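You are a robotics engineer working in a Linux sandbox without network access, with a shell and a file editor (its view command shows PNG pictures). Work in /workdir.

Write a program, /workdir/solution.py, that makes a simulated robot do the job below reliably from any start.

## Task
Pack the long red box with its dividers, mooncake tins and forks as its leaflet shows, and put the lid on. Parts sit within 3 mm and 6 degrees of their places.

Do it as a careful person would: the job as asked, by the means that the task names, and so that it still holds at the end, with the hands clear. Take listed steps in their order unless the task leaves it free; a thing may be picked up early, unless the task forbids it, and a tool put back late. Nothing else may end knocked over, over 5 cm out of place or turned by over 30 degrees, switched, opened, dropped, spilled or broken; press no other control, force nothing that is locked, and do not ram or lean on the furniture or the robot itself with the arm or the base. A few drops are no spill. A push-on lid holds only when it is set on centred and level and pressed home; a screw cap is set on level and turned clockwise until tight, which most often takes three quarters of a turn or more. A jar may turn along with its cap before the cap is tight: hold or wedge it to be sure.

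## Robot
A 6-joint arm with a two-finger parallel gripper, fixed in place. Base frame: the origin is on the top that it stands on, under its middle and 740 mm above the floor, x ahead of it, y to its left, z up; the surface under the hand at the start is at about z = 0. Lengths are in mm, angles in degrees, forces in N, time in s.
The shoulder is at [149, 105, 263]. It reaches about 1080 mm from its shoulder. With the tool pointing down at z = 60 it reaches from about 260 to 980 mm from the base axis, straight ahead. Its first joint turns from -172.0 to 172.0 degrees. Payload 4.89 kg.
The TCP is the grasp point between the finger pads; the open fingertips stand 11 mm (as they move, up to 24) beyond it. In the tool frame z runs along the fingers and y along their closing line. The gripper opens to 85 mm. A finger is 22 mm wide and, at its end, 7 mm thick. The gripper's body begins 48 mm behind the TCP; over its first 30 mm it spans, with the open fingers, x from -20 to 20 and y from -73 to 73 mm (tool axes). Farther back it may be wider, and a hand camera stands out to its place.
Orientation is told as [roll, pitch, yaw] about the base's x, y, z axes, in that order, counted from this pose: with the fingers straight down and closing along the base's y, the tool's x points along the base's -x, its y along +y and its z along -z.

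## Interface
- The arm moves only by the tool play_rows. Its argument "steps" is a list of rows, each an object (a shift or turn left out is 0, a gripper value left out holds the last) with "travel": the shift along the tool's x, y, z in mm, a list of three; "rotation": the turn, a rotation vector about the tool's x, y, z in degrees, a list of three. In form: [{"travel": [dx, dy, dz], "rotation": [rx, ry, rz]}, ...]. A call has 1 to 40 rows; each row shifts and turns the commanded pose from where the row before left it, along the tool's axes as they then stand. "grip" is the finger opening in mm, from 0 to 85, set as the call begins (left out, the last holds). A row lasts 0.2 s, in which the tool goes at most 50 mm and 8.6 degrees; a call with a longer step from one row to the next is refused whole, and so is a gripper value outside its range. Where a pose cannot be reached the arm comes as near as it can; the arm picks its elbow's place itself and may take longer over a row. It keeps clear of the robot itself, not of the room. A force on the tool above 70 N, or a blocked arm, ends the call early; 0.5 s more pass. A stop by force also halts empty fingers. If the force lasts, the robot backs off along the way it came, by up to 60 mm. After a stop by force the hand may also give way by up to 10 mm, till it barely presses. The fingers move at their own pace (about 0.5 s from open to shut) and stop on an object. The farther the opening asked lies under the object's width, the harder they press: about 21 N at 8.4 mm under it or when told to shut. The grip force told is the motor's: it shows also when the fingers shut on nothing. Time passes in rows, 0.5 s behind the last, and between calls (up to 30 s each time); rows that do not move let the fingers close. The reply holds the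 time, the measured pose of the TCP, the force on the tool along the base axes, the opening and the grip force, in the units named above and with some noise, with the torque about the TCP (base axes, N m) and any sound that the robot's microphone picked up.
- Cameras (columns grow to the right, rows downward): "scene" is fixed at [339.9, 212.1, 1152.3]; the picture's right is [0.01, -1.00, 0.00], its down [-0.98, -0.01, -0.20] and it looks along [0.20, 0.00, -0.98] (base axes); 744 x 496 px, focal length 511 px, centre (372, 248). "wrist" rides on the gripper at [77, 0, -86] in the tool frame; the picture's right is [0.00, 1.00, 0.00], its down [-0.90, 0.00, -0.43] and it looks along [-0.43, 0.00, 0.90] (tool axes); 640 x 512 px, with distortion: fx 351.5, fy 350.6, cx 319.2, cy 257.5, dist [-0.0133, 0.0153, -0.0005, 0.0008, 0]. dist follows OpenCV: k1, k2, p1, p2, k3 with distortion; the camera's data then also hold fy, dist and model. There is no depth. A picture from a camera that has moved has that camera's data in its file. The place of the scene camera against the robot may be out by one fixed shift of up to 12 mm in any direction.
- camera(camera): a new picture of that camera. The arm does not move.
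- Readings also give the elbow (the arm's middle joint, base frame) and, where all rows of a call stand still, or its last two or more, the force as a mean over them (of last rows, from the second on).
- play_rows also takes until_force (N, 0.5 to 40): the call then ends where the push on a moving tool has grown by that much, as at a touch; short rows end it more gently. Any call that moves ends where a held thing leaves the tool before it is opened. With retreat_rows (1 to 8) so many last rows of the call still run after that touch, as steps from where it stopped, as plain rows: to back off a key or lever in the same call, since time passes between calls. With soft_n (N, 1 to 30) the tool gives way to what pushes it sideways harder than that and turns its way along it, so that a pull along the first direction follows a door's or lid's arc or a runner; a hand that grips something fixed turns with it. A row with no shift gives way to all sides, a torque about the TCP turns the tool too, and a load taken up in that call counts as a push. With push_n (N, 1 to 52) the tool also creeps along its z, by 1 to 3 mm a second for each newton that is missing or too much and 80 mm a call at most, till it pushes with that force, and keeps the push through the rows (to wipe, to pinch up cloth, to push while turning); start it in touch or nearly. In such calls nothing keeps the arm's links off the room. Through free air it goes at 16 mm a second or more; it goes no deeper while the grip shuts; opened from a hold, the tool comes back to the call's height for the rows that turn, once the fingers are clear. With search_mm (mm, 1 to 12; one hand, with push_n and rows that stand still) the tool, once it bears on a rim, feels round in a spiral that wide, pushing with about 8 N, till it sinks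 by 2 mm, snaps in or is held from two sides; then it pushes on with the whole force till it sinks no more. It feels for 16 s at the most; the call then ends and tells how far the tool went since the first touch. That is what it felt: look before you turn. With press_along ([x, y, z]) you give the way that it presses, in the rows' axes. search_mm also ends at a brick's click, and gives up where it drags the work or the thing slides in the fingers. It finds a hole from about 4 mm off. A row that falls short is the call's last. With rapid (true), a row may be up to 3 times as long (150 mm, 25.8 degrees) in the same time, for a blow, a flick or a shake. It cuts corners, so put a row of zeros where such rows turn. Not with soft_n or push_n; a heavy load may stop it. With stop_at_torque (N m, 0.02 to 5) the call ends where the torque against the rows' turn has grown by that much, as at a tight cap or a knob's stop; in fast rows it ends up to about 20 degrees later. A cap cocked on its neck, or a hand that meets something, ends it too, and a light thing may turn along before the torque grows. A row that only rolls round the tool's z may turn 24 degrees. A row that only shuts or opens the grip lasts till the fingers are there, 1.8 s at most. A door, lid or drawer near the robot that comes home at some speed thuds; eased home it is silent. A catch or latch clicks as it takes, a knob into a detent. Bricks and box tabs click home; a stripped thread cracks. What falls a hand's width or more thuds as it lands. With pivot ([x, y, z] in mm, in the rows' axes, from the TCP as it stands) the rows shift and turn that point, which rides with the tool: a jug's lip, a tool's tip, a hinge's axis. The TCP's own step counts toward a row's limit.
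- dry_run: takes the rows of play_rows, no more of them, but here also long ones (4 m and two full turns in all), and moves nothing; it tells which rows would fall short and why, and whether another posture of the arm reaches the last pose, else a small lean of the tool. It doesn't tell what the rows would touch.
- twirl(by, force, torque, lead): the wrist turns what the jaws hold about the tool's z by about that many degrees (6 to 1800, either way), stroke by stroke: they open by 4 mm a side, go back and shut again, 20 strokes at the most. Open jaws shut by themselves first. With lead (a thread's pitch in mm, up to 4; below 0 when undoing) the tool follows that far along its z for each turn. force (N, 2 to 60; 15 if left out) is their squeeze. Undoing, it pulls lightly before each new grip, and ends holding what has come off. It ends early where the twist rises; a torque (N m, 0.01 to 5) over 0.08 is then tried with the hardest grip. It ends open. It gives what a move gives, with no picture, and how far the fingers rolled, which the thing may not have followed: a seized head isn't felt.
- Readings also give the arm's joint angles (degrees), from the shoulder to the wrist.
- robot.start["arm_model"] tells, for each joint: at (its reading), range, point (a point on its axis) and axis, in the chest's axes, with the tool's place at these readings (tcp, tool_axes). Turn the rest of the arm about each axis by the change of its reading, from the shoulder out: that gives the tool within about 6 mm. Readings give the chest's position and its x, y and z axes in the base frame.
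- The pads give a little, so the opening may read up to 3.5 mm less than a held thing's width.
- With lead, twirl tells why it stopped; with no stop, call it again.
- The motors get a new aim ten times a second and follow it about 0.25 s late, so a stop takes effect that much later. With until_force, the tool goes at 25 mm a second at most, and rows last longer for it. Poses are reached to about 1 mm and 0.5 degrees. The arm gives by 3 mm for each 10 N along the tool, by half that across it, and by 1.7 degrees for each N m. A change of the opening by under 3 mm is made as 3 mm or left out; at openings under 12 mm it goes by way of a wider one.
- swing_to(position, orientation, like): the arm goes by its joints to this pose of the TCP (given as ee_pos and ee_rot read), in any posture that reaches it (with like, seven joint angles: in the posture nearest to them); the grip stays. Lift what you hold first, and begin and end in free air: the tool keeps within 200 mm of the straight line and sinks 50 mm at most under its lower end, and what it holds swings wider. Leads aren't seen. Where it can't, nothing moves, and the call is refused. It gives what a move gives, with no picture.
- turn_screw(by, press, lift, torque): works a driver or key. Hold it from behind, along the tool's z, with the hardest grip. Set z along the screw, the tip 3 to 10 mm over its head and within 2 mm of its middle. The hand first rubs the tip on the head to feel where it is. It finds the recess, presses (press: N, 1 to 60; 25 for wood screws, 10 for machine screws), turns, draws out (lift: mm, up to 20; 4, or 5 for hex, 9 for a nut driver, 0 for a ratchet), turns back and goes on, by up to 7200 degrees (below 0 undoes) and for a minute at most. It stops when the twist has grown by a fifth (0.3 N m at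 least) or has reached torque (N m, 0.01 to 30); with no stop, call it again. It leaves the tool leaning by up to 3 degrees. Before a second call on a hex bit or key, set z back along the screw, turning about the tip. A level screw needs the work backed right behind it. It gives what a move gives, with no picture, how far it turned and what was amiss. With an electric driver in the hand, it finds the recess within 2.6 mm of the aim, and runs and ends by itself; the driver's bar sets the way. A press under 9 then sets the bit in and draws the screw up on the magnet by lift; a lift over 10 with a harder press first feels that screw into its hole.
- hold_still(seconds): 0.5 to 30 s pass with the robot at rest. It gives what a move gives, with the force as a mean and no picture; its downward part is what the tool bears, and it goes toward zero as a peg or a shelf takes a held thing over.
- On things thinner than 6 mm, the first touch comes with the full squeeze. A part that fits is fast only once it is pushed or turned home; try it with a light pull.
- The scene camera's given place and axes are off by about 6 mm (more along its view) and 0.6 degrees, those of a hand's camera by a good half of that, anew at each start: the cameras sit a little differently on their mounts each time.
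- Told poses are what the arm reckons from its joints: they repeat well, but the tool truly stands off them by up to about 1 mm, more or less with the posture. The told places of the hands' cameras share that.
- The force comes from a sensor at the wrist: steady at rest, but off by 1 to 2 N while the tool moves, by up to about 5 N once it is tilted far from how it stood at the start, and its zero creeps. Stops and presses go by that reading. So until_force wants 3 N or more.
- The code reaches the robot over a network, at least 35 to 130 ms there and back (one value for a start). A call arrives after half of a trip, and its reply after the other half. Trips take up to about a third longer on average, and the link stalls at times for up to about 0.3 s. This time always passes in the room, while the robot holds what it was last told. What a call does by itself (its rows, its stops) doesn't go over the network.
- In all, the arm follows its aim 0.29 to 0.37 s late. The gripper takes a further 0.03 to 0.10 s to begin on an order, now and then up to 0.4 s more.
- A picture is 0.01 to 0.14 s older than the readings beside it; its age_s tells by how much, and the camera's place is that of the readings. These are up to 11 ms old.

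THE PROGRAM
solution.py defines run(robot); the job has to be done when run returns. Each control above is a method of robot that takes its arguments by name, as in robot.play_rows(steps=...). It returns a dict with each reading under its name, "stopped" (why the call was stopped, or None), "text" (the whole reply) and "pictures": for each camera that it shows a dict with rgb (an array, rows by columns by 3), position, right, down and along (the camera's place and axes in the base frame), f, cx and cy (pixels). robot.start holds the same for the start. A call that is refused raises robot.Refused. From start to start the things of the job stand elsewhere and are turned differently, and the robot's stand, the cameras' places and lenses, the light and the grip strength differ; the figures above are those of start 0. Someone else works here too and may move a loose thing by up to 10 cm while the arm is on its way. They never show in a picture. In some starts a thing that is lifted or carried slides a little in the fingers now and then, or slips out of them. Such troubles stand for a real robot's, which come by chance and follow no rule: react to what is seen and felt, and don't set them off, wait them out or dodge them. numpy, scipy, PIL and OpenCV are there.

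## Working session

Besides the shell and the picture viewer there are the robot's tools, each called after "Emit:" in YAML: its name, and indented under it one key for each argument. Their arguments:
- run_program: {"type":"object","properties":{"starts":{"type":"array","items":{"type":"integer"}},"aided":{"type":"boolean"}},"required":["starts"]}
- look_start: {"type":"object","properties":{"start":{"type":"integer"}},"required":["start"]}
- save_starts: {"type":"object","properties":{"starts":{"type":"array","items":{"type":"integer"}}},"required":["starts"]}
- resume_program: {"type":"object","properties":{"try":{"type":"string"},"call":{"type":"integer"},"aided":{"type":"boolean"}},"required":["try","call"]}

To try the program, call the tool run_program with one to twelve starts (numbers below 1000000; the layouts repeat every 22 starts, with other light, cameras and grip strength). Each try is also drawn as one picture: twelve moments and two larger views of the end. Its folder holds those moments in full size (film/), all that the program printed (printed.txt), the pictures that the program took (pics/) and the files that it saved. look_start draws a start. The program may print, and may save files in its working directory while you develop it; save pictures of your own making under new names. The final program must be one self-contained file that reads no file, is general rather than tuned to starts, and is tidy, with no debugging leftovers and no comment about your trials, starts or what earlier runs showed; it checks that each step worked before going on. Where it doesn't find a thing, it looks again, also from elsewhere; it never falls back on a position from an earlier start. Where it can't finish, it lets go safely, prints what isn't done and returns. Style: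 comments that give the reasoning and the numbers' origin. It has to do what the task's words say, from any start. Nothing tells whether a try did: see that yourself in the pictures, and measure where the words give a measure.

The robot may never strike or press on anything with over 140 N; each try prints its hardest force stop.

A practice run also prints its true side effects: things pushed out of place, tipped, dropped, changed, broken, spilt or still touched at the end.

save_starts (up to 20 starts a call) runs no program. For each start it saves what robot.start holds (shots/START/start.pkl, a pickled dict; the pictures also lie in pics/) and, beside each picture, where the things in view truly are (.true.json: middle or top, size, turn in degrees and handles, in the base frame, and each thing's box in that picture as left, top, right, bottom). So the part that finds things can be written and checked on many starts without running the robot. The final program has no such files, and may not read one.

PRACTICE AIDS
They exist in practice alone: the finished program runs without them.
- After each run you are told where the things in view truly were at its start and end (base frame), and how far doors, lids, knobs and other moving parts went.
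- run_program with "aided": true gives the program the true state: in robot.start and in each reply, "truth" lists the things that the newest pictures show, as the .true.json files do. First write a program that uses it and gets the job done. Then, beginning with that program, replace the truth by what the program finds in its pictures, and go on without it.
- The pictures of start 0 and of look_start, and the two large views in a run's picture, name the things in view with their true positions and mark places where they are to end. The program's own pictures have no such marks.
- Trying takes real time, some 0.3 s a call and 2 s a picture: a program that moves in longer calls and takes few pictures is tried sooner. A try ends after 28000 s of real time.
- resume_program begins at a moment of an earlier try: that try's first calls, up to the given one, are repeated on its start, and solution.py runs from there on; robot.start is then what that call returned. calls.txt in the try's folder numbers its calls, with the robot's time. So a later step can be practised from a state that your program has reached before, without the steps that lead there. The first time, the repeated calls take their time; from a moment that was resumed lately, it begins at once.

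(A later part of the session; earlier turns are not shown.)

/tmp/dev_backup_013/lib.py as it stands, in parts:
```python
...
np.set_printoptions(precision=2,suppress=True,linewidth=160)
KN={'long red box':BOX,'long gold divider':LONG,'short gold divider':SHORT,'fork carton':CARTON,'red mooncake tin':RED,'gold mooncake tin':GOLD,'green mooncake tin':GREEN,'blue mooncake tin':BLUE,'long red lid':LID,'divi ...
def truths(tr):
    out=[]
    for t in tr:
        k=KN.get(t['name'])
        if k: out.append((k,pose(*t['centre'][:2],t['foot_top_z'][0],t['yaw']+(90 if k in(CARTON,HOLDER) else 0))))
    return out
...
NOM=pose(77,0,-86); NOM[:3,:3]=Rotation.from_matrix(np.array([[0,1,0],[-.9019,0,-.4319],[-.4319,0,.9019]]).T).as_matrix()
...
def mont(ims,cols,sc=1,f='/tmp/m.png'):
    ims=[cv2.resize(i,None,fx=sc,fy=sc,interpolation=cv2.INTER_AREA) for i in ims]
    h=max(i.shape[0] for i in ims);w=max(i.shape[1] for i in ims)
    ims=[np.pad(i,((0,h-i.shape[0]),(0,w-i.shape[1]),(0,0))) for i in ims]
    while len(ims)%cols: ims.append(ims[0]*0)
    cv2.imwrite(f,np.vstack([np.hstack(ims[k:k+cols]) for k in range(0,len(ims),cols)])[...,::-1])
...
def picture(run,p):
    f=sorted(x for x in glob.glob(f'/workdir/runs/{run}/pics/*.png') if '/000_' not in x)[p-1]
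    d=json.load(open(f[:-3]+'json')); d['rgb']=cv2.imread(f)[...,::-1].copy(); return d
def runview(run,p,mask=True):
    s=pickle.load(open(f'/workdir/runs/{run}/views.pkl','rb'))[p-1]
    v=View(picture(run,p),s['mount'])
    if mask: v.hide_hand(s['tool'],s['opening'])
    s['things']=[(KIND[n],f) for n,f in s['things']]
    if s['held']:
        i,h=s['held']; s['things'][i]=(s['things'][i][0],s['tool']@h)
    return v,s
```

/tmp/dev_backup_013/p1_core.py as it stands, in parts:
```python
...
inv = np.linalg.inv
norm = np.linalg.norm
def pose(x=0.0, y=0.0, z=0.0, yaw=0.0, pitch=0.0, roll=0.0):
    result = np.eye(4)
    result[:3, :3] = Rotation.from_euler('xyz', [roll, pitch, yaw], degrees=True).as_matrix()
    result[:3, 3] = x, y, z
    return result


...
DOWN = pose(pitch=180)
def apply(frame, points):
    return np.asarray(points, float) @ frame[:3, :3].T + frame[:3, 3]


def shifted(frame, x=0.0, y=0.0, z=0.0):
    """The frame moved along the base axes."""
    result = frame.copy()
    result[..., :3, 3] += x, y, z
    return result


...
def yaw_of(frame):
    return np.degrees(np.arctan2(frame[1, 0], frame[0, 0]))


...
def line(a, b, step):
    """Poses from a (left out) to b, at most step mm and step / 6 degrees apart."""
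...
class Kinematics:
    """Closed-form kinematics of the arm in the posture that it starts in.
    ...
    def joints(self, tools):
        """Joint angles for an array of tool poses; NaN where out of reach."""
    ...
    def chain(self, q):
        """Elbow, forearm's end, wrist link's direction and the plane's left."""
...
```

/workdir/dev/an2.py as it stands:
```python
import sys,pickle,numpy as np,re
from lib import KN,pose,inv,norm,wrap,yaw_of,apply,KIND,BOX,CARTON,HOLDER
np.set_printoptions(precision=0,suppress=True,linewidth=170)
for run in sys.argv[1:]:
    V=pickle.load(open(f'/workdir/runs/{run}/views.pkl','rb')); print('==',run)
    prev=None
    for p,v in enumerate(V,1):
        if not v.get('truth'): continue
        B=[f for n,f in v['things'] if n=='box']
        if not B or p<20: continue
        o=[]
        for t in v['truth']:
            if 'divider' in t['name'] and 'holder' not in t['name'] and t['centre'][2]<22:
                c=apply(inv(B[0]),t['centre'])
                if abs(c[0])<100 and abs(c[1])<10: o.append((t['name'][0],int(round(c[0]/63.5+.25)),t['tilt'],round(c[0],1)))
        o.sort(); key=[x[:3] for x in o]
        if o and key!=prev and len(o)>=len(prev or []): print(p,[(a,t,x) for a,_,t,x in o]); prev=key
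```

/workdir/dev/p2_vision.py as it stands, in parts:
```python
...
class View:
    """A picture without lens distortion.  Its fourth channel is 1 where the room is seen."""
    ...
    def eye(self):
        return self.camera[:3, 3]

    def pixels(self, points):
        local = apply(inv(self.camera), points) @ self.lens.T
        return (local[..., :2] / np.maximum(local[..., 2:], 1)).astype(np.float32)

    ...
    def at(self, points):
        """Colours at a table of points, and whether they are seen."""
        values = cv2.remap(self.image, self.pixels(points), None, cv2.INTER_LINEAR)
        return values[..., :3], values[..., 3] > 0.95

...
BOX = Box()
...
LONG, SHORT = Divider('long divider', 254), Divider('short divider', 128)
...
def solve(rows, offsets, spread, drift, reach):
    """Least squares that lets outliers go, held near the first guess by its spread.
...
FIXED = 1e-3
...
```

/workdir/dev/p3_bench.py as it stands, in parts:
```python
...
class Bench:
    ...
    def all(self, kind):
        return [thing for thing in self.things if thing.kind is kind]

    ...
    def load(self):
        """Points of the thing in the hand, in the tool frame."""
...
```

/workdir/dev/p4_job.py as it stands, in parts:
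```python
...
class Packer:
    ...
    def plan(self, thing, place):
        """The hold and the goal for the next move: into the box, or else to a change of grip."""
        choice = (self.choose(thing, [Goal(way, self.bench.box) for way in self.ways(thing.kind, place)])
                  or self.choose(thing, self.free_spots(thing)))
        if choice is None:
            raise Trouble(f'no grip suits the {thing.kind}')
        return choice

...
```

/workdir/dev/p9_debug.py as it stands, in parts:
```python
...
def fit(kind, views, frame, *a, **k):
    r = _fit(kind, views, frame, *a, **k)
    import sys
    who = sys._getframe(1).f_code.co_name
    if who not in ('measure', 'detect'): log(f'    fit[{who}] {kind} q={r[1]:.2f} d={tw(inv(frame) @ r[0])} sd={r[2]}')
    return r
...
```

```bash
cd /workdir && ls runs/015_start8 runs/015_start8/film | head -40; ls start0 start0/pics; python -c "
import cv2;print(cv2.imread('runs/015_start8/film.png').shape)"; ls -d */ 
```

```text
runs/015_start8:
calls.txt
film
film.png
log.txt
pics
printed.txt
solution.py
state123.pkl
state151.pkl
state179.pkl
state202.pkl
state227.pkl
state255.pkl
state280.pkl
state305.pkl
state330.pkl
state355.pkl
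state380.pkl
state66.pkl
state94.pkl
views.pkl

runs/015_start8/film:
00_0s.png
01_30s.png
02_61s.png
03_110s.png
04_149s.png
05_186s.png
06_233s.png
07_291s.png
08_361s.png
09_500s.png
10_619s.png
11_743s.png
start0:
pics

start0/pics:
000_scene.json
000_scene.png
000_wrist.json
000_wrist.png
(1000, 1280, 3)
dev/
pics/
runs/
shots/
start0/
```

View /workdir/runs/015_start8/film.png

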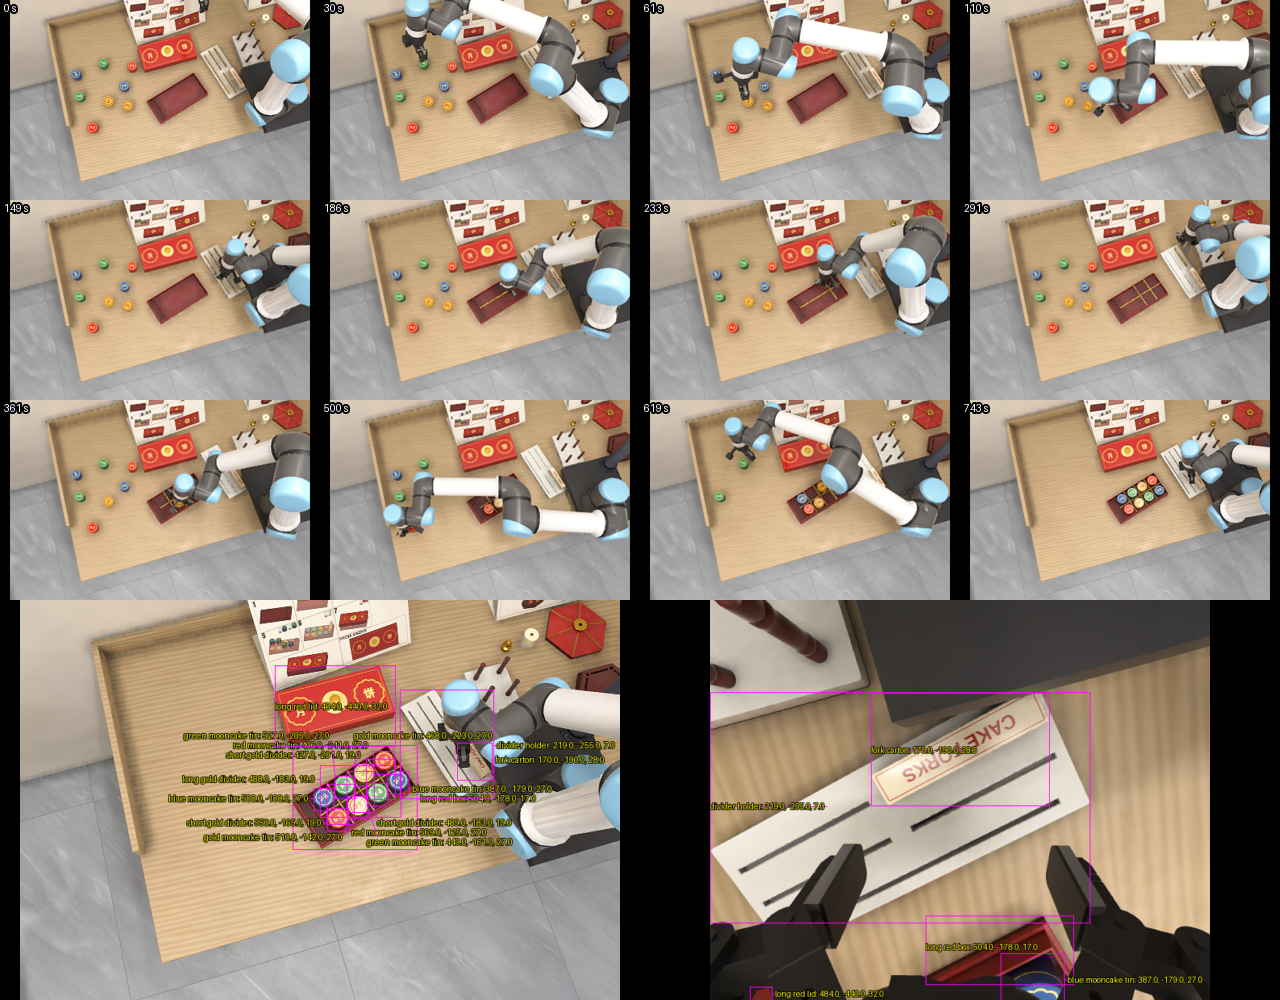

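```bash
cd /workdir/dev && cat d3.py | head -50; cat > /tmp/a.py <<'EOF'
import sys; sys.path.insert(0,'/workdir/dev')
from lib import *
st=pickle.load(open('/workdir/shots/5/start.pkl','rb')); kin=Kinematics(st)
V=pickle.load(open('/workdir/runs/015_start5/views.pkl','rb'))
T=V[23]['tool']; print(T[:3,3],yaw_of(T@DOWN))
for d in (0,20,40,50,60,70):
    t=shifted(T,*d*T[:2,0]); q=kin.joints(t[None]); print(d,t[:3,3],q)
    if not np.isnan(q).any():
        e,end,l,left=kin.chain(q); sh=np.linspace(0,1,11)[:,None]; print(e,end,norm((e+sh*(end-e))[:,:2]-kin.MAST,axis=1).round())
print(st['arm_model']); print(kin.__dict__)
EOF
python /tmp/a.py; sed -n 55,56p ../runs/015_start5/calls.txt | cut -c1-300
```

```text
import sys; sys.path.insert(0,'dev')
from meas import *
import glob
he=np.array([1.99,1.12,4.89,.194,.077,-.207])
ims=[]
for f in sorted(glob.glob('runs/005_start0/tin*.pkl')):
    d=pickle.load(open(f,'rb')); p=d['pictures']['wrist']
    col=f.split('tin')[-1][:-5]
    ts=[t for t in d['truth'] if t['name'].startswith(col)]
    t=min(ts,key=lambda t:np.linalg.norm(proj(p,he,np.array(t['centre'],float))-[320,200]))
    print(f,t['centre'],t['yaw'],p['position'])
    ims.append(ortho(p,he,t['centre'],t['yaw'],42,60,60,.2))
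while len(ims)%4: ims.append(ims[0]*0)
top=np.vstack([np.hstack(ims[k:k+4]) for k in range(0,len(ims),4)])
d=pickle.load(open('runs/005_start0/cart0.pkl','rb')); t=[t for t in d['truth'] if t['name']=='fork carton'][0]
c=ortho(d['pictures']['wrist'],he,t['centre'],t['yaw']+90,38,150,40,.125)
d=pickle.load(open('runs/005_start0/lid0.pkl','rb')); t=[t for t in d['truth'] if t['name']=='long red lid'][0]
l=ortho(d['pictures']['wrist'],he,t['centre'],t['yaw'],40,360,180,.3)
cv2.imwrite('/tmp/m.png',np.vstack([top,c[:,:1200],l[:,:1200]])[...,::-1])
[ 129.2 -418.1  103.3] -46.99999999999999
0 [ 129.2 -418.1  103.3] [[-99.02  12.82 135.07 147.75  90.02 -52.02]]
[[ 45.22 -93.14 677.66]] [[  12.55 -298.92  345.62]] [151. 138. 128. 121. 117. 117. 120. 127. 137. 149. 162.]
20 [ 115.56 -403.47  103.3 ] [[-101.35   11.03  137.63  148.52   90.02  -54.35]]
[[ 44.   -79.73 680.4 ]] [[   3.88 -279.65  345.61]] [157. 143. 131. 121. 113. 109. 109. 113. 120. 130. 142.]
40 [ 101.92 -388.85  103.3 ] [[-103.86    9.22  140.11  149.19   90.03  -56.86]]
[[ 43.69 -66.1  682.76]] [[  -4.21 -260.25  345.61]] [165. 149. 135. 123. 112. 105. 101. 101. 104. 112. 122.]
50 [  95.1  -381.53  103.3 ] [[-105.19    8.3   141.32  149.49   90.03  -58.19]]
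[[ 43.92 -59.22 683.8 ]] [[  -8.   -250.52  345.61]] [169. 153. 138. 125. 113. 104.  98.  96.  98. 103. 112.]
60 [  88.28 -374.22  103.3 ] [[nan nan nan nan nan nan]]
70 [  81.46 -366.91  103.3 ] [[nan nan nan nan nan nan]]
{'at': [-85.91, 0.72, 0.0, 117.16, 117.98, 89.84, -85.84], 'range': [[-170.0, 170.0], [-95.0, 112.0], [0.0, 0.0], [2.0, 164.0], [-66.0, 273.0], [-170.0, 170.0], [-175.0, 175.0]], 'point': [[60.0, 0.0, 0.0], [197.6, 9.8, 0.0], [197.6, 9.8, 0.0], [67.4, -4.8, 425.0], [92.1, -350.4, 241.7], [218.7, -341.4, 241.7], [226.1, -441.3, 141.9]], 'axis': [[0.0, 0.0, 1.0], [0.9975, 0.0713, 0.0], [0.0, 0.0, 0.0], [0.9975, 0.0713, 0.0], [-0.9975, -0.0713, 0.0], [-0.0713, 0.9975, -0.0017], [0.0029, -0.0015, -1.0]], 'slides': [False, False, False, False, False, False, False], 'tcp': [226.6, -441.5, -0.2], 'tool_axes': [[-1.0, 0.0012, -0.0029], [0.0012, 1.0, -0.0015], [0.0029, -0.0015, -1.0]]}
{'origin': array([ 60. ,   0. , 263.2]), 'upper': np.float64(425.0519101791658), 'fore': np.float64(391.99765193495574), 'link': np.float64(100.01285177334576), 'offset': np.float64(133.96142999999998), 'hand': np.float64(242.07147806060382), 'limits': array([[-167.,  167.],
       [ -92.,  109.],
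       [  12.,  156.],
       [ -63.,  270.],
       [-167.,  167.],
       [-172.,  172.]])}
55 95.3 s play_rows
56 96.7 s play_rows
```

```bash
cd /workdir/dev && grep -n "^pack.*carton" -A12 ../runs/015_start8/log.txt | cut -c1-150 | head -14; cat > /tmp/a.py <<'EOF'
import sys; sys.path.insert(0,'/workdir/dev')
from lib import *
V=pickle.load(open('/workdir/runs/015_start8/views.pkl','rb'))
mount=V[-1]['mount']; ims=[]
for p in range(1,len(V)+1):
    pic=picture('015_start8',p)
    if pic['rgb'].shape[1]!=640: continue
    v=View(pic,mount); q=v.pixels(np.array([[160,-210,100.]]))[0]; d=norm(v.eye-[160,-210,100])
    if 40<q[0]<600 and 20<q[1]<400 and d<520: print(p,q,round(d),v.eye)
EOF
python /tmp/a.py | head -30
```

```text
255:pack #380 t=704.1 cpu=72 fork carton mount [ 1.3 -0.5 -5.4 -0.3 -0.1 -0.3]
256-locate #380 t=704.1 cpu=72 fork carton at [ 170.4 -189.9    9. ] yaw -77.0
257-  #382 camera wrist p89
258-recover #382 t=709.3 cpu=72 open 85.2 at [ 222.9 -203.3  123.9]
259-locate #384 t=712.2 cpu=72 fork carton at [ 169.5 -190.4    9. ] yaw -76.9
260-  #386 camera wrist p90
261-recover #386 t=713.7 cpu=72 open 85.2 at [ 221.9 -204.1  122.7]
262-locate #388 t=716.6 cpu=72 fork carton at [ 169.5 -190.5    9. ] yaw -76.9
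263-  #390 camera wrist p91
264-recover #390 t=718.1 cpu=73 open 85.2 at [ 221.7 -204.3  123.2]
265-locate #392 t=721.1 cpu=73 fork carton at [ 169.4 -190.8    9. ] yaw -76.8
266-  #394 camera wrist p92
267-recover #394 t=722.5 cpu=73 open 85.2 at [ 221.9 -204.   123.3]
17 [337.71 270.  ] 463 [ 290.96 -386.27  507.33]
18 [371.72 270.88] 468 [ 330.06 -364.26  507.33]
19 [337.01 303.95] 467 [ 310.86 -421.36  488.03]
41 [222.88  31.74] 137 [ 210.06 -179.08  223.5 ]
42 [131.04 314.32] 120 [ 204.89 -156.51  197.51]
89 [255.13 175.73] 135 [ 171.76 -188.24  232.4 ]
90 [258.96 177.93] 134 [ 170.45 -189.34  231.6 ]
91 [258.33 177.94] 133 [ 169.21 -190.06  231.4 ]
92 [258.23 177.67] 134 [ 170.76 -189.13  231.9 ]
93 [259.52 174.72] 134 [ 171.45 -189.84  231.8 ]
94 [258.22 178.24] 133 [ 170.46 -189.23  230.8 ]
95 [258.06 177.55] 134 [ 170.76 -189.13  231.7 ]
96 [259.1  177.77] 133 [ 169.62 -189.96  231.6 ]
```

```bash
cd /workdir/dev && cat > /tmp/a.py <<'EOF'
import sys; sys.path.insert(0,'/workdir/dev')
from lib import *
V=pickle.load(open('/workdir/runs/015_start8/views.pkl','rb'))
mount=V[-1]['mount']; ims=[]
for p in (17,19,41,42,89,43):
    v=View(picture('015_start8',p),mount); im=np.uint8(np.clip(255*(v.image[...,:3]/255)**.55,0,255)).copy()
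    for z,c in ((100,(0,255,255)),(60,(255,0,255))):
        P=np.array([[160,-210,z],[160,-100,z],[160,-210,z],[60,-210,z]],float)
        q=v.pixels(P)
        for k in (0,2): cv2.line(im,tuple(map(int,q[k])),tuple(map(int,q[k+1])),c,1)
    ims.append(im)
mont(ims,3,.8)
EOF
python /tmp/a.py
```

```text
(no output)
```

View /tmp/m.png

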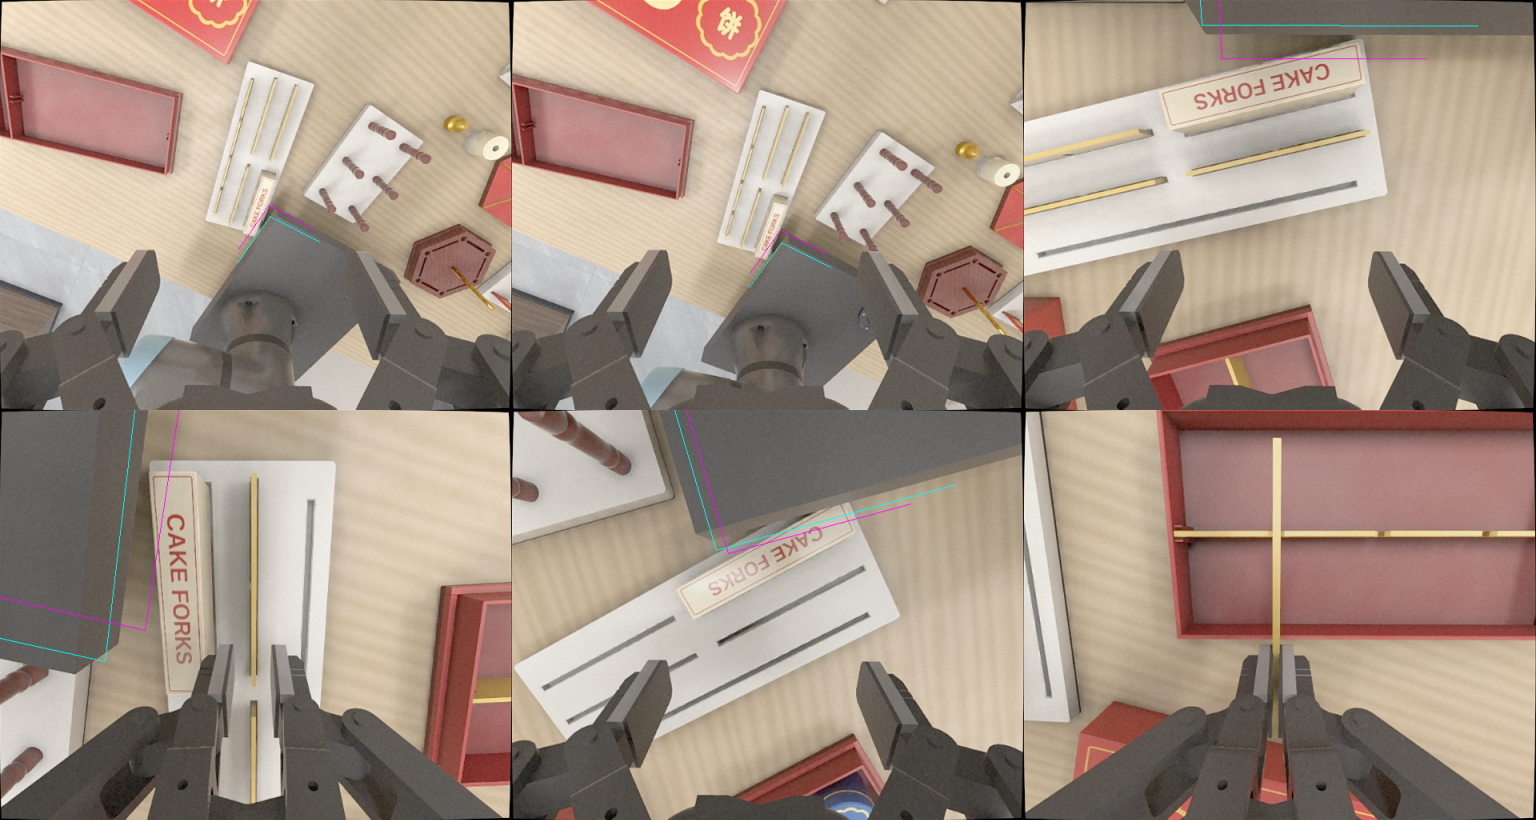

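```bash
cd /workdir/dev && cat > /tmp/a.py <<'EOF'
import sys; sys.path.insert(0,'/workdir/dev')
from lib import *
V=pickle.load(open('/workdir/runs/015_start8/views.pkl','rb'))
mount=V[-1]['mount']; ims=[]
for p,(x,y) in ((17,(290,230)),(19,(290,260)),(41,(180,0)),(42,(70,250)),(89,(210,110))):
    v=View(picture('015_start8',p),mount); im=np.uint8(np.clip(255*(v.image[y:y+100,x:x+100,:3]/150)**.7,0,255))
    im=cv2.resize(im,None,fx=3,fy=3,interpolation=cv2.INTER_CUBIC)
    for k in range(0,100,10):
        cv2.line(im,(k*3+1,0),(k*3+1,5),(0,255,0)); cv2.line(im,(0,k*3+1),(5,k*3+1),(0,255,0))
    cv2.putText(im,f'p{p} {x},{y}',(20,290),0,.5,(0,255,255),1); ims.append(im)
mont(ims,5)
EOF
python /tmp/a.py
```

```text
(no output)
```

View /tmp/m.png

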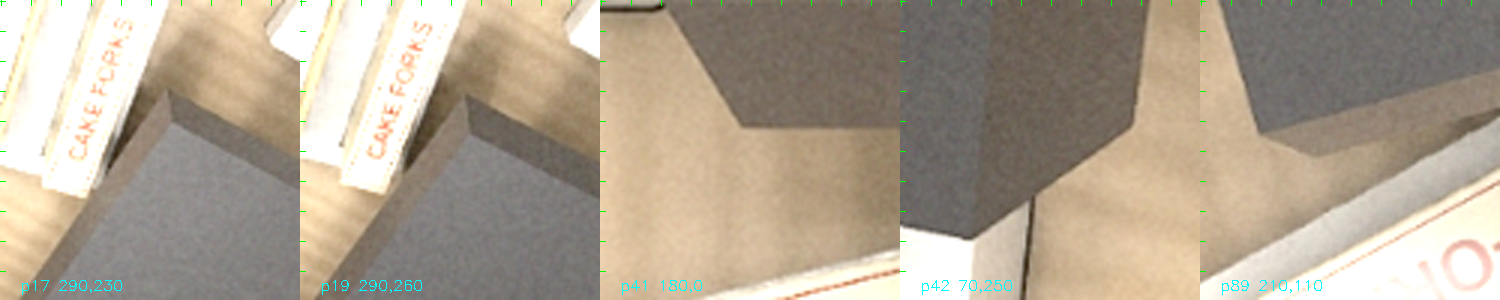

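```bash
cd /workdir/dev && cat > /tmp/a.py <<'EOF'
import sys; sys.path.insert(0,'/workdir/dev')
from lib import *
V=pickle.load(open('/workdir/runs/015_start8/views.pkl','rb'))
mount=V[-1]['mount']
def tri(obs):
    A=np.zeros((3,3));b=np.zeros(3);R=[]
    for p,(x,y) in obs:
        v=View(picture('015_start8',p),mount); d=v.camera[:3,:3]@inv(v.lens)@[x,y,1]; d/=norm(d); M=np.eye(3)-np.outer(d,d); A+=M;b+=M@v.eye;R.append((M,v.eye))
    X=np.linalg.solve(A,b); return X,[round(norm(M@(X-e)),1) for M,e in R]
print(tri([(17,(347,269.5)),(19,(346.5,304)),(42,(94,329.5)),(89,(230,154))]))
print(tri([(17,(346,260)),(19,(345,292)),(41,(227,42)),(42,(147.5,291.5)),(89,(249,162))]))
# long divider's top profile in the box
ims=[]
for run,p in (('015_start8',43),('015_start6',37),('015_start7',35),('015_start4',37),('015_start9',35)):
    v,s=runview(run,p,False); f=[f for k,f in s['things'] if k is LONG][0]
    rgb,_=v.plan(f@pose(z=26),(700,25),.2); ims.append(np.uint8(np.clip(rgb,0,255)))
    print(run,apply(inv(f),v.eye))
im=np.vstack(ims).copy()
for x in range(-130,131,10): cv2.line(im,(700+x*5,0),(700+x*5,6 if x%50 else 12),(0,255,0))
mont([im],1)
EOF
python /tmp/a.py
```

```text
(array([ 150.06, -216.84,  100.76]), [np.float64(0.3), np.float64(0.5), np.float64(0.2), np.float64(0.5)])
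(array([ 150.16, -216.13,   69.37]), [np.float64(1.5), np.float64(1.1), np.float64(1.1), np.float64(0.8), np.float64(0.7)])
015_start8 [-62.3   -7.36 203.69]
015_start6 [-61.33  -8.36 192.72]
015_start7 [-65.47 -23.88 182.83]
015_start4 [-62.18  19.16 180.18]
015_start9 [ 62.38 -30.02 185.35]
```

View /tmp/m.png

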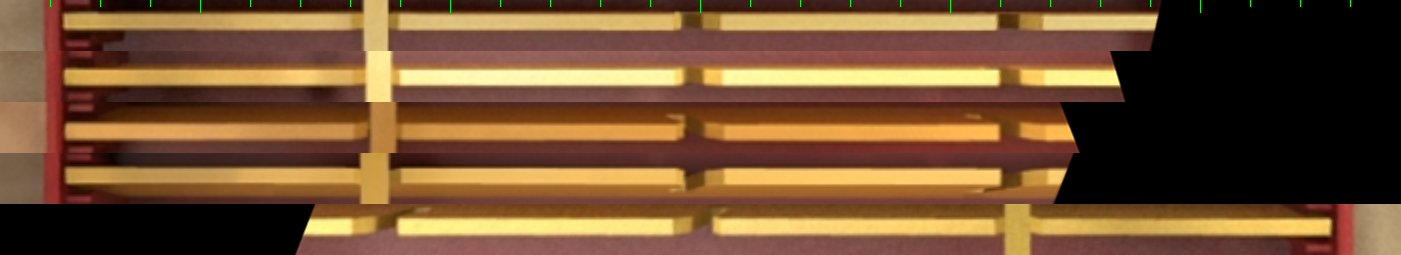

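```bash
cd /workdir/dev && cat > /tmp/a.py <<'EOF'
import sys; sys.path.insert(0,'/workdir/dev')
from lib import *
C=[]
for run in ('015_start4','015_start6','015_start7','015_start8','015_start9'):
    V=pickle.load(open(f'/workdir/runs/{run}/views.pkl','rb'))
    for p,s in enumerate(V,1):
        B=[f for n,f in s['things'] if n=='box']
        if not B or np.allclose(s['mount'],np.eye(4)): continue
        e=apply(inv(B[0]),(s['tool']@NOM)[:3,3])
        if e[2]<260 and abs(e[1])<70 and abs(e[0])<200: C.append((run,p,e))
rows=[]
for x0 in (-144,113):
    near=sorted(C,key=lambda c:abs(c[2][0]-x0))[:14]
    near=sorted(near,key=lambda c:c[2][0])[::2]
    ims=[]
    for run,p,e in near:
        v,s=runview(run,p,False); b=[f for k,f in s['things'] if k is BOX][0]
        b,q,_=fit(BOX,[runview(run,p)[0]],b,(4,4,FIXED,FIXED,FIXED,2),(4,3,2,2))
        y=45 if v.at(apply(b,[[[x0,45,34]]]))[1].all() and runview(run,p)[0].at(apply(b,[[[x0,45,34]]]))[1].all() else -45
        rgb,_=v.plan(b@pose(x0,y,34),(240,60),.05); im=np.uint8(np.clip(255*(rgb/200)**.7,0,255))[::2].copy()
        for k in range(-12,13): cv2.line(im,(240+k*20,0),(240+k*20,10 if (x0+k)%5==0 else 4),(0,255,0))
        cv2.putText(im,f'eye {apply(inv(b),v.eye)[0]:.0f} q{q:.1f}',(2,55),0,.45,(0,255,255),1); ims.append(im)
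    rows.append(np.vstack(ims))
mont(rows,2)
EOF
python /tmp/a.py
```

```text
(no output)
```

View /tmp/m.png

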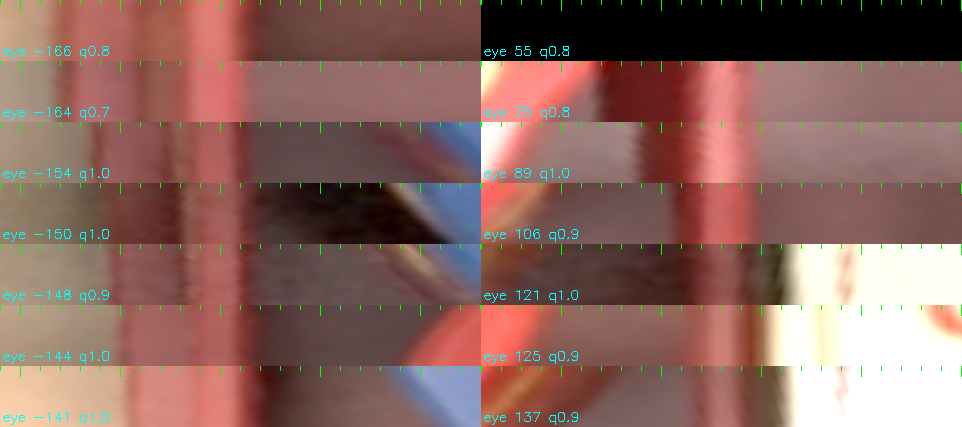

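```bash
cd /workdir && ls runs/004_start0 runs/005_start0 runs/003_start5 runs/006_start1 | tr '\n' ' ' | cut -c1-1500; grep -n "leaf" dev/ex*.py dev/m*.py dev/d*.py dev/v*.py | cut -c1-200 | head
```

```text
runs/003_start5: pics  runs/004_start0: box0.pkl box0.png box1.pkl box1.png box2.pkl box2.png box3.pkl box3.png box4.pkl box4.png box5.pkl box5.png box6.pkl box6.png box7.pkl box7.png calls.txt div0.pkl div0.png div1.pkl div1.png div2.pkl div2.png div3.pkl div3.png film film.png leaf0.pkl leaf0.png leaf1.pkl leaf1.png leaf2.pkl leaf2.png leaf3.pkl leaf3.png leaf4.pkl leaf4.png leaf5.pkl leaf5.png leaf6.pkl leaf6.png leaf7.pkl leaf7.png leaf8.pkl leaf8.png pics printed.txt scene.pkl scene.png solution.py  runs/005_start0: calls.txt cart0.pkl cart0.png cart1.pkl cart1.png film film.png g0.pkl g0.png g12.pkl g12.png g24.pkl g24.png g40.pkl g40.png g51.pkl g51.png g60.pkl g60.png g85.pkl g85.png lid0.pkl lid0.png lid1.pkl lid1.png lid2.pkl lid2.png lid3.pkl lid3.png pics printed.txt solution.py tinblue0.pkl tinblue0.png tingold0.pkl tingold0.png tingold1.pkl tingold1.png tingreen1.pkl tingreen1.png tinred0.pkl tinred0.png tinred1.pkl tinred1.png  runs/006_start1: c0.pkl c0.png c1.pkl c1.png c2.pkl c2.png calls.txt film film.png full.pkl full.png l0.pkl l0.png l1.pkl l1.png l2.pkl l2.png l2s.pkl l2s.png l3.pkl l3.png l4.pkl l4.png l5.pkl l5.png ld0.pkl ld0.png ld1.pkl ld1.png ld2.pkl ld2.png ld2s.pkl ld2s.png ld3.pkl ld3.png ld4.pkl ld4.png ld5.pkl ld5.png pics printed.txt s.txt s0.pkl s0.png s1.pkl s1.png sd0a.pkl sd0a.png sd0b.pkl sd0b.png sd0c.pkl sd0c.png sd0d.pkl sd0d.png sd1a.pkl sd1a.png sd1b.pkl sd1b.png sd1c.pkl sd1c.png sd1d.pkl sd1d.png sd2a.pkl sd2a.png sd2b.pkl sd2b.p
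dev/ex1.py:5:    L=T['gift set leaflet'][0]; c=np.array(L['centre']); M=Rz(L['yaw'])
dev/ex1.py:15:        a.go(p,R); a.shot(f'leaf{k}');k+=1
dev/m3.py:11:# leaflet crops
dev/m3.py:15:    lid=[t for t in T if 'lid' in t['name']][0]; L=[t for t in T if 'leaflet' in t['name']]
```

```bash
cd /workdir/dev && python - <<'EOF'
from lib import *
mont([cv2.imread(f'/workdir/runs/004_start0/leaf{k}.png')[...,::-1] for k in range(9)],3,.6)
EOF
```

```text
(no output)
```

View /tmp/m.png

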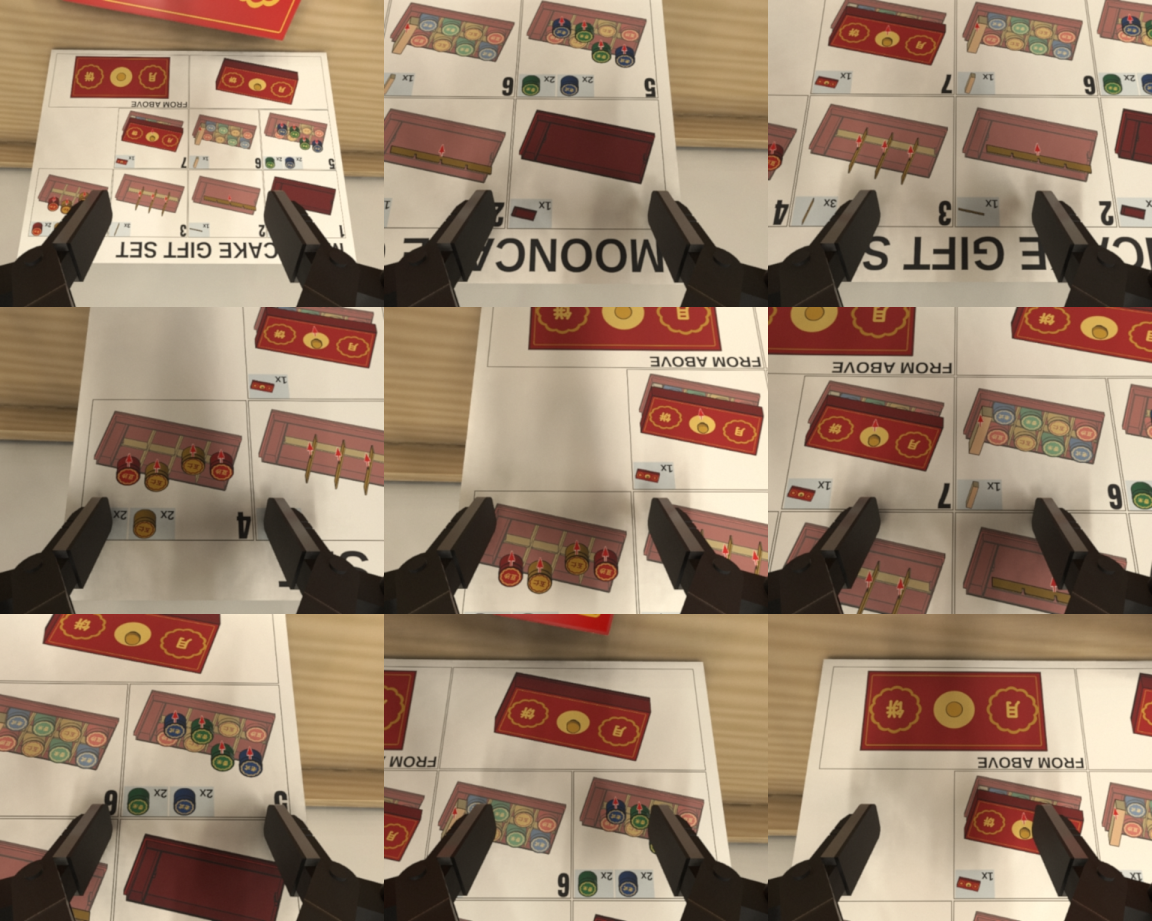

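```bash
cd /workdir/dev && python - <<'EOF'
from lib import *
d=pickle.load(open('/workdir/runs/004_start0/leaf5.pkl','rb')); v=View(d['pictures']['wrist'])
im=np.uint8(v.image[150:350,300:640,:3]); im=cv2.resize(im,None,fx=4,fy=4,interpolation=cv2.INTER_CUBIC)
im=np.uint8(v.image[100:360,300:640,:3]); im=cv2.resize(im,None,fx=4,fy=4,interpolation=cv2.INTER_CUBIC)
mont([im],1)
EOF
```

```text
(no output)
```

View /tmp/m.png

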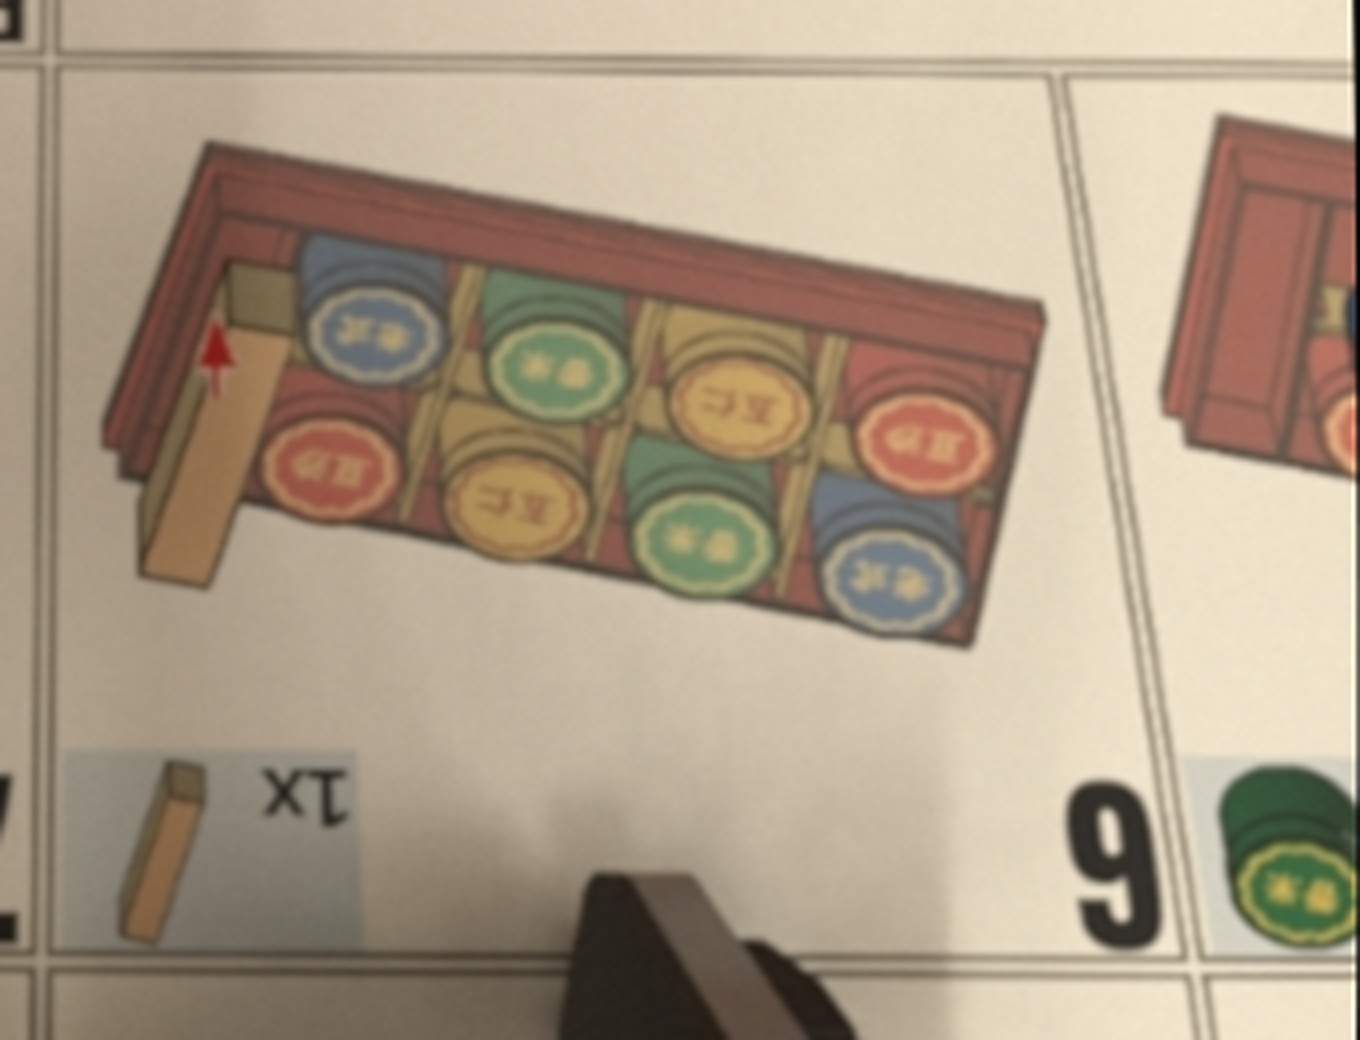

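```bash
cd /workdir/dev && python - <<'EOF'
from lib import *
H=cv2.getPerspectiveTransform(np.float32([(58,68),(1048,76),(1187,957),(48,953)]),np.float32([(0,0),(1000,0),(1000,850),(0,850)]))
f=lambda p: cv2.perspectiveTransform(np.float32([p]),H)[0]
A=f([(376,335),(557,370),(739,406),(925,442)]);B=f([(331,470),(516,506),(703,544),(892,582)]);E=f([(209,143),(1042,302)]);S=f([(209,143),(106,423)]);R=f([(1037,368),(970,646)])
L=norm(E[1]-E[0]); print(norm(np.diff(A,axis=0),axis=1)/L*302,norm(np.diff(B,axis=0),axis=1)/L*302, norm(A[3]-A[0])/L*302/3,norm(B[3]-B[0])/L*302/3)
print(norm(A-B,axis=1)/norm(R[1]-R[0])*135/2)
EOF
```

```text
[64.4  64.19 64.96] [64.43 64.58 64.62] 64.518845 64.54418
[33.56 33.46 33.49 33.69]
```

```bash
cd /workdir/dev
cat > /tmp/a.py <<'EOF'
import sys; sys.path.insert(0,'/workdir/dev')
from lib import *
V=pickle.load(open('/workdir/runs/015_start9/views.pkl','rb'))
for p in (28,29,30,31):
    v=V[p-1]; t=[t for t in v['truth'] if t['name']=='long gold divider'][0]; f=v['tool']@v['held'][1]
    print(p,apply(inv(f),t['centre']),t['tilt'],t['foot_top_z'],f[2,3])
# other plate corner
ims=[]
for run in ('015_start6','015_start7','015_start4'):
    V=pickle.load(open(f'/workdir/runs/{run}/views.pkl','rb')); mount=V[-1]['mount']; C=[]
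    for p,s in enumerate(V,1):
        cam=s['tool']@NOM
        for c in ([150,135,100],[-105,135,100],[-105,-216,100]):
            l=apply(inv(cam),c)
            if l[2]>0 and abs(l[0]/l[2])<.7 and -.6<l[1]/l[2]<.1 and picture(run,p)['rgb'].shape[1]==640: C.append((l[2],p,tuple(c)))
    for c in set(x[2] for x in C):
        d,p,_=min(x for x in C if x[2]==c)
        v=View(picture(run,p),mount); im=np.uint8(np.clip(255*(v.image[...,:3]/255)**.55,0,255)).copy()
        P=np.array([[150,-216.5,100],[150,135,100],[-105,135,100],[-105,-216.5,100],[150,-216.5,100]]); P=np.vstack([np.linspace(a,b,30) for a,b in zip(P,P[1:])])
        P=P[apply(inv(v.camera),P)[:,2]>20]
        for q in v.pixels(P): cv2.circle(im,tuple(map(int,q)),1,(0,255,255),-1)
        cv2.putText(im,f'{run} {p} {c}',(5,20),0,.6,(0,255,0),1); ims.append(im)
mont(ims,3,.7)
EOF
python /tmp/a.py
```

```text
28 [ 0.61 -0.55 13.33] 1 [67.0, 95.0] 67.67364615135895
29 [-0.26  0.21 13.29] 0 [69.0, 95.0] 68.71367752602276
30 [-1.31 -0.58 13.26] 0 [68.0, 95.0] 67.7477467026875
31 [-0.74 -0.04 13.44] 0 [68.0, 95.0] 67.55749796070131
```

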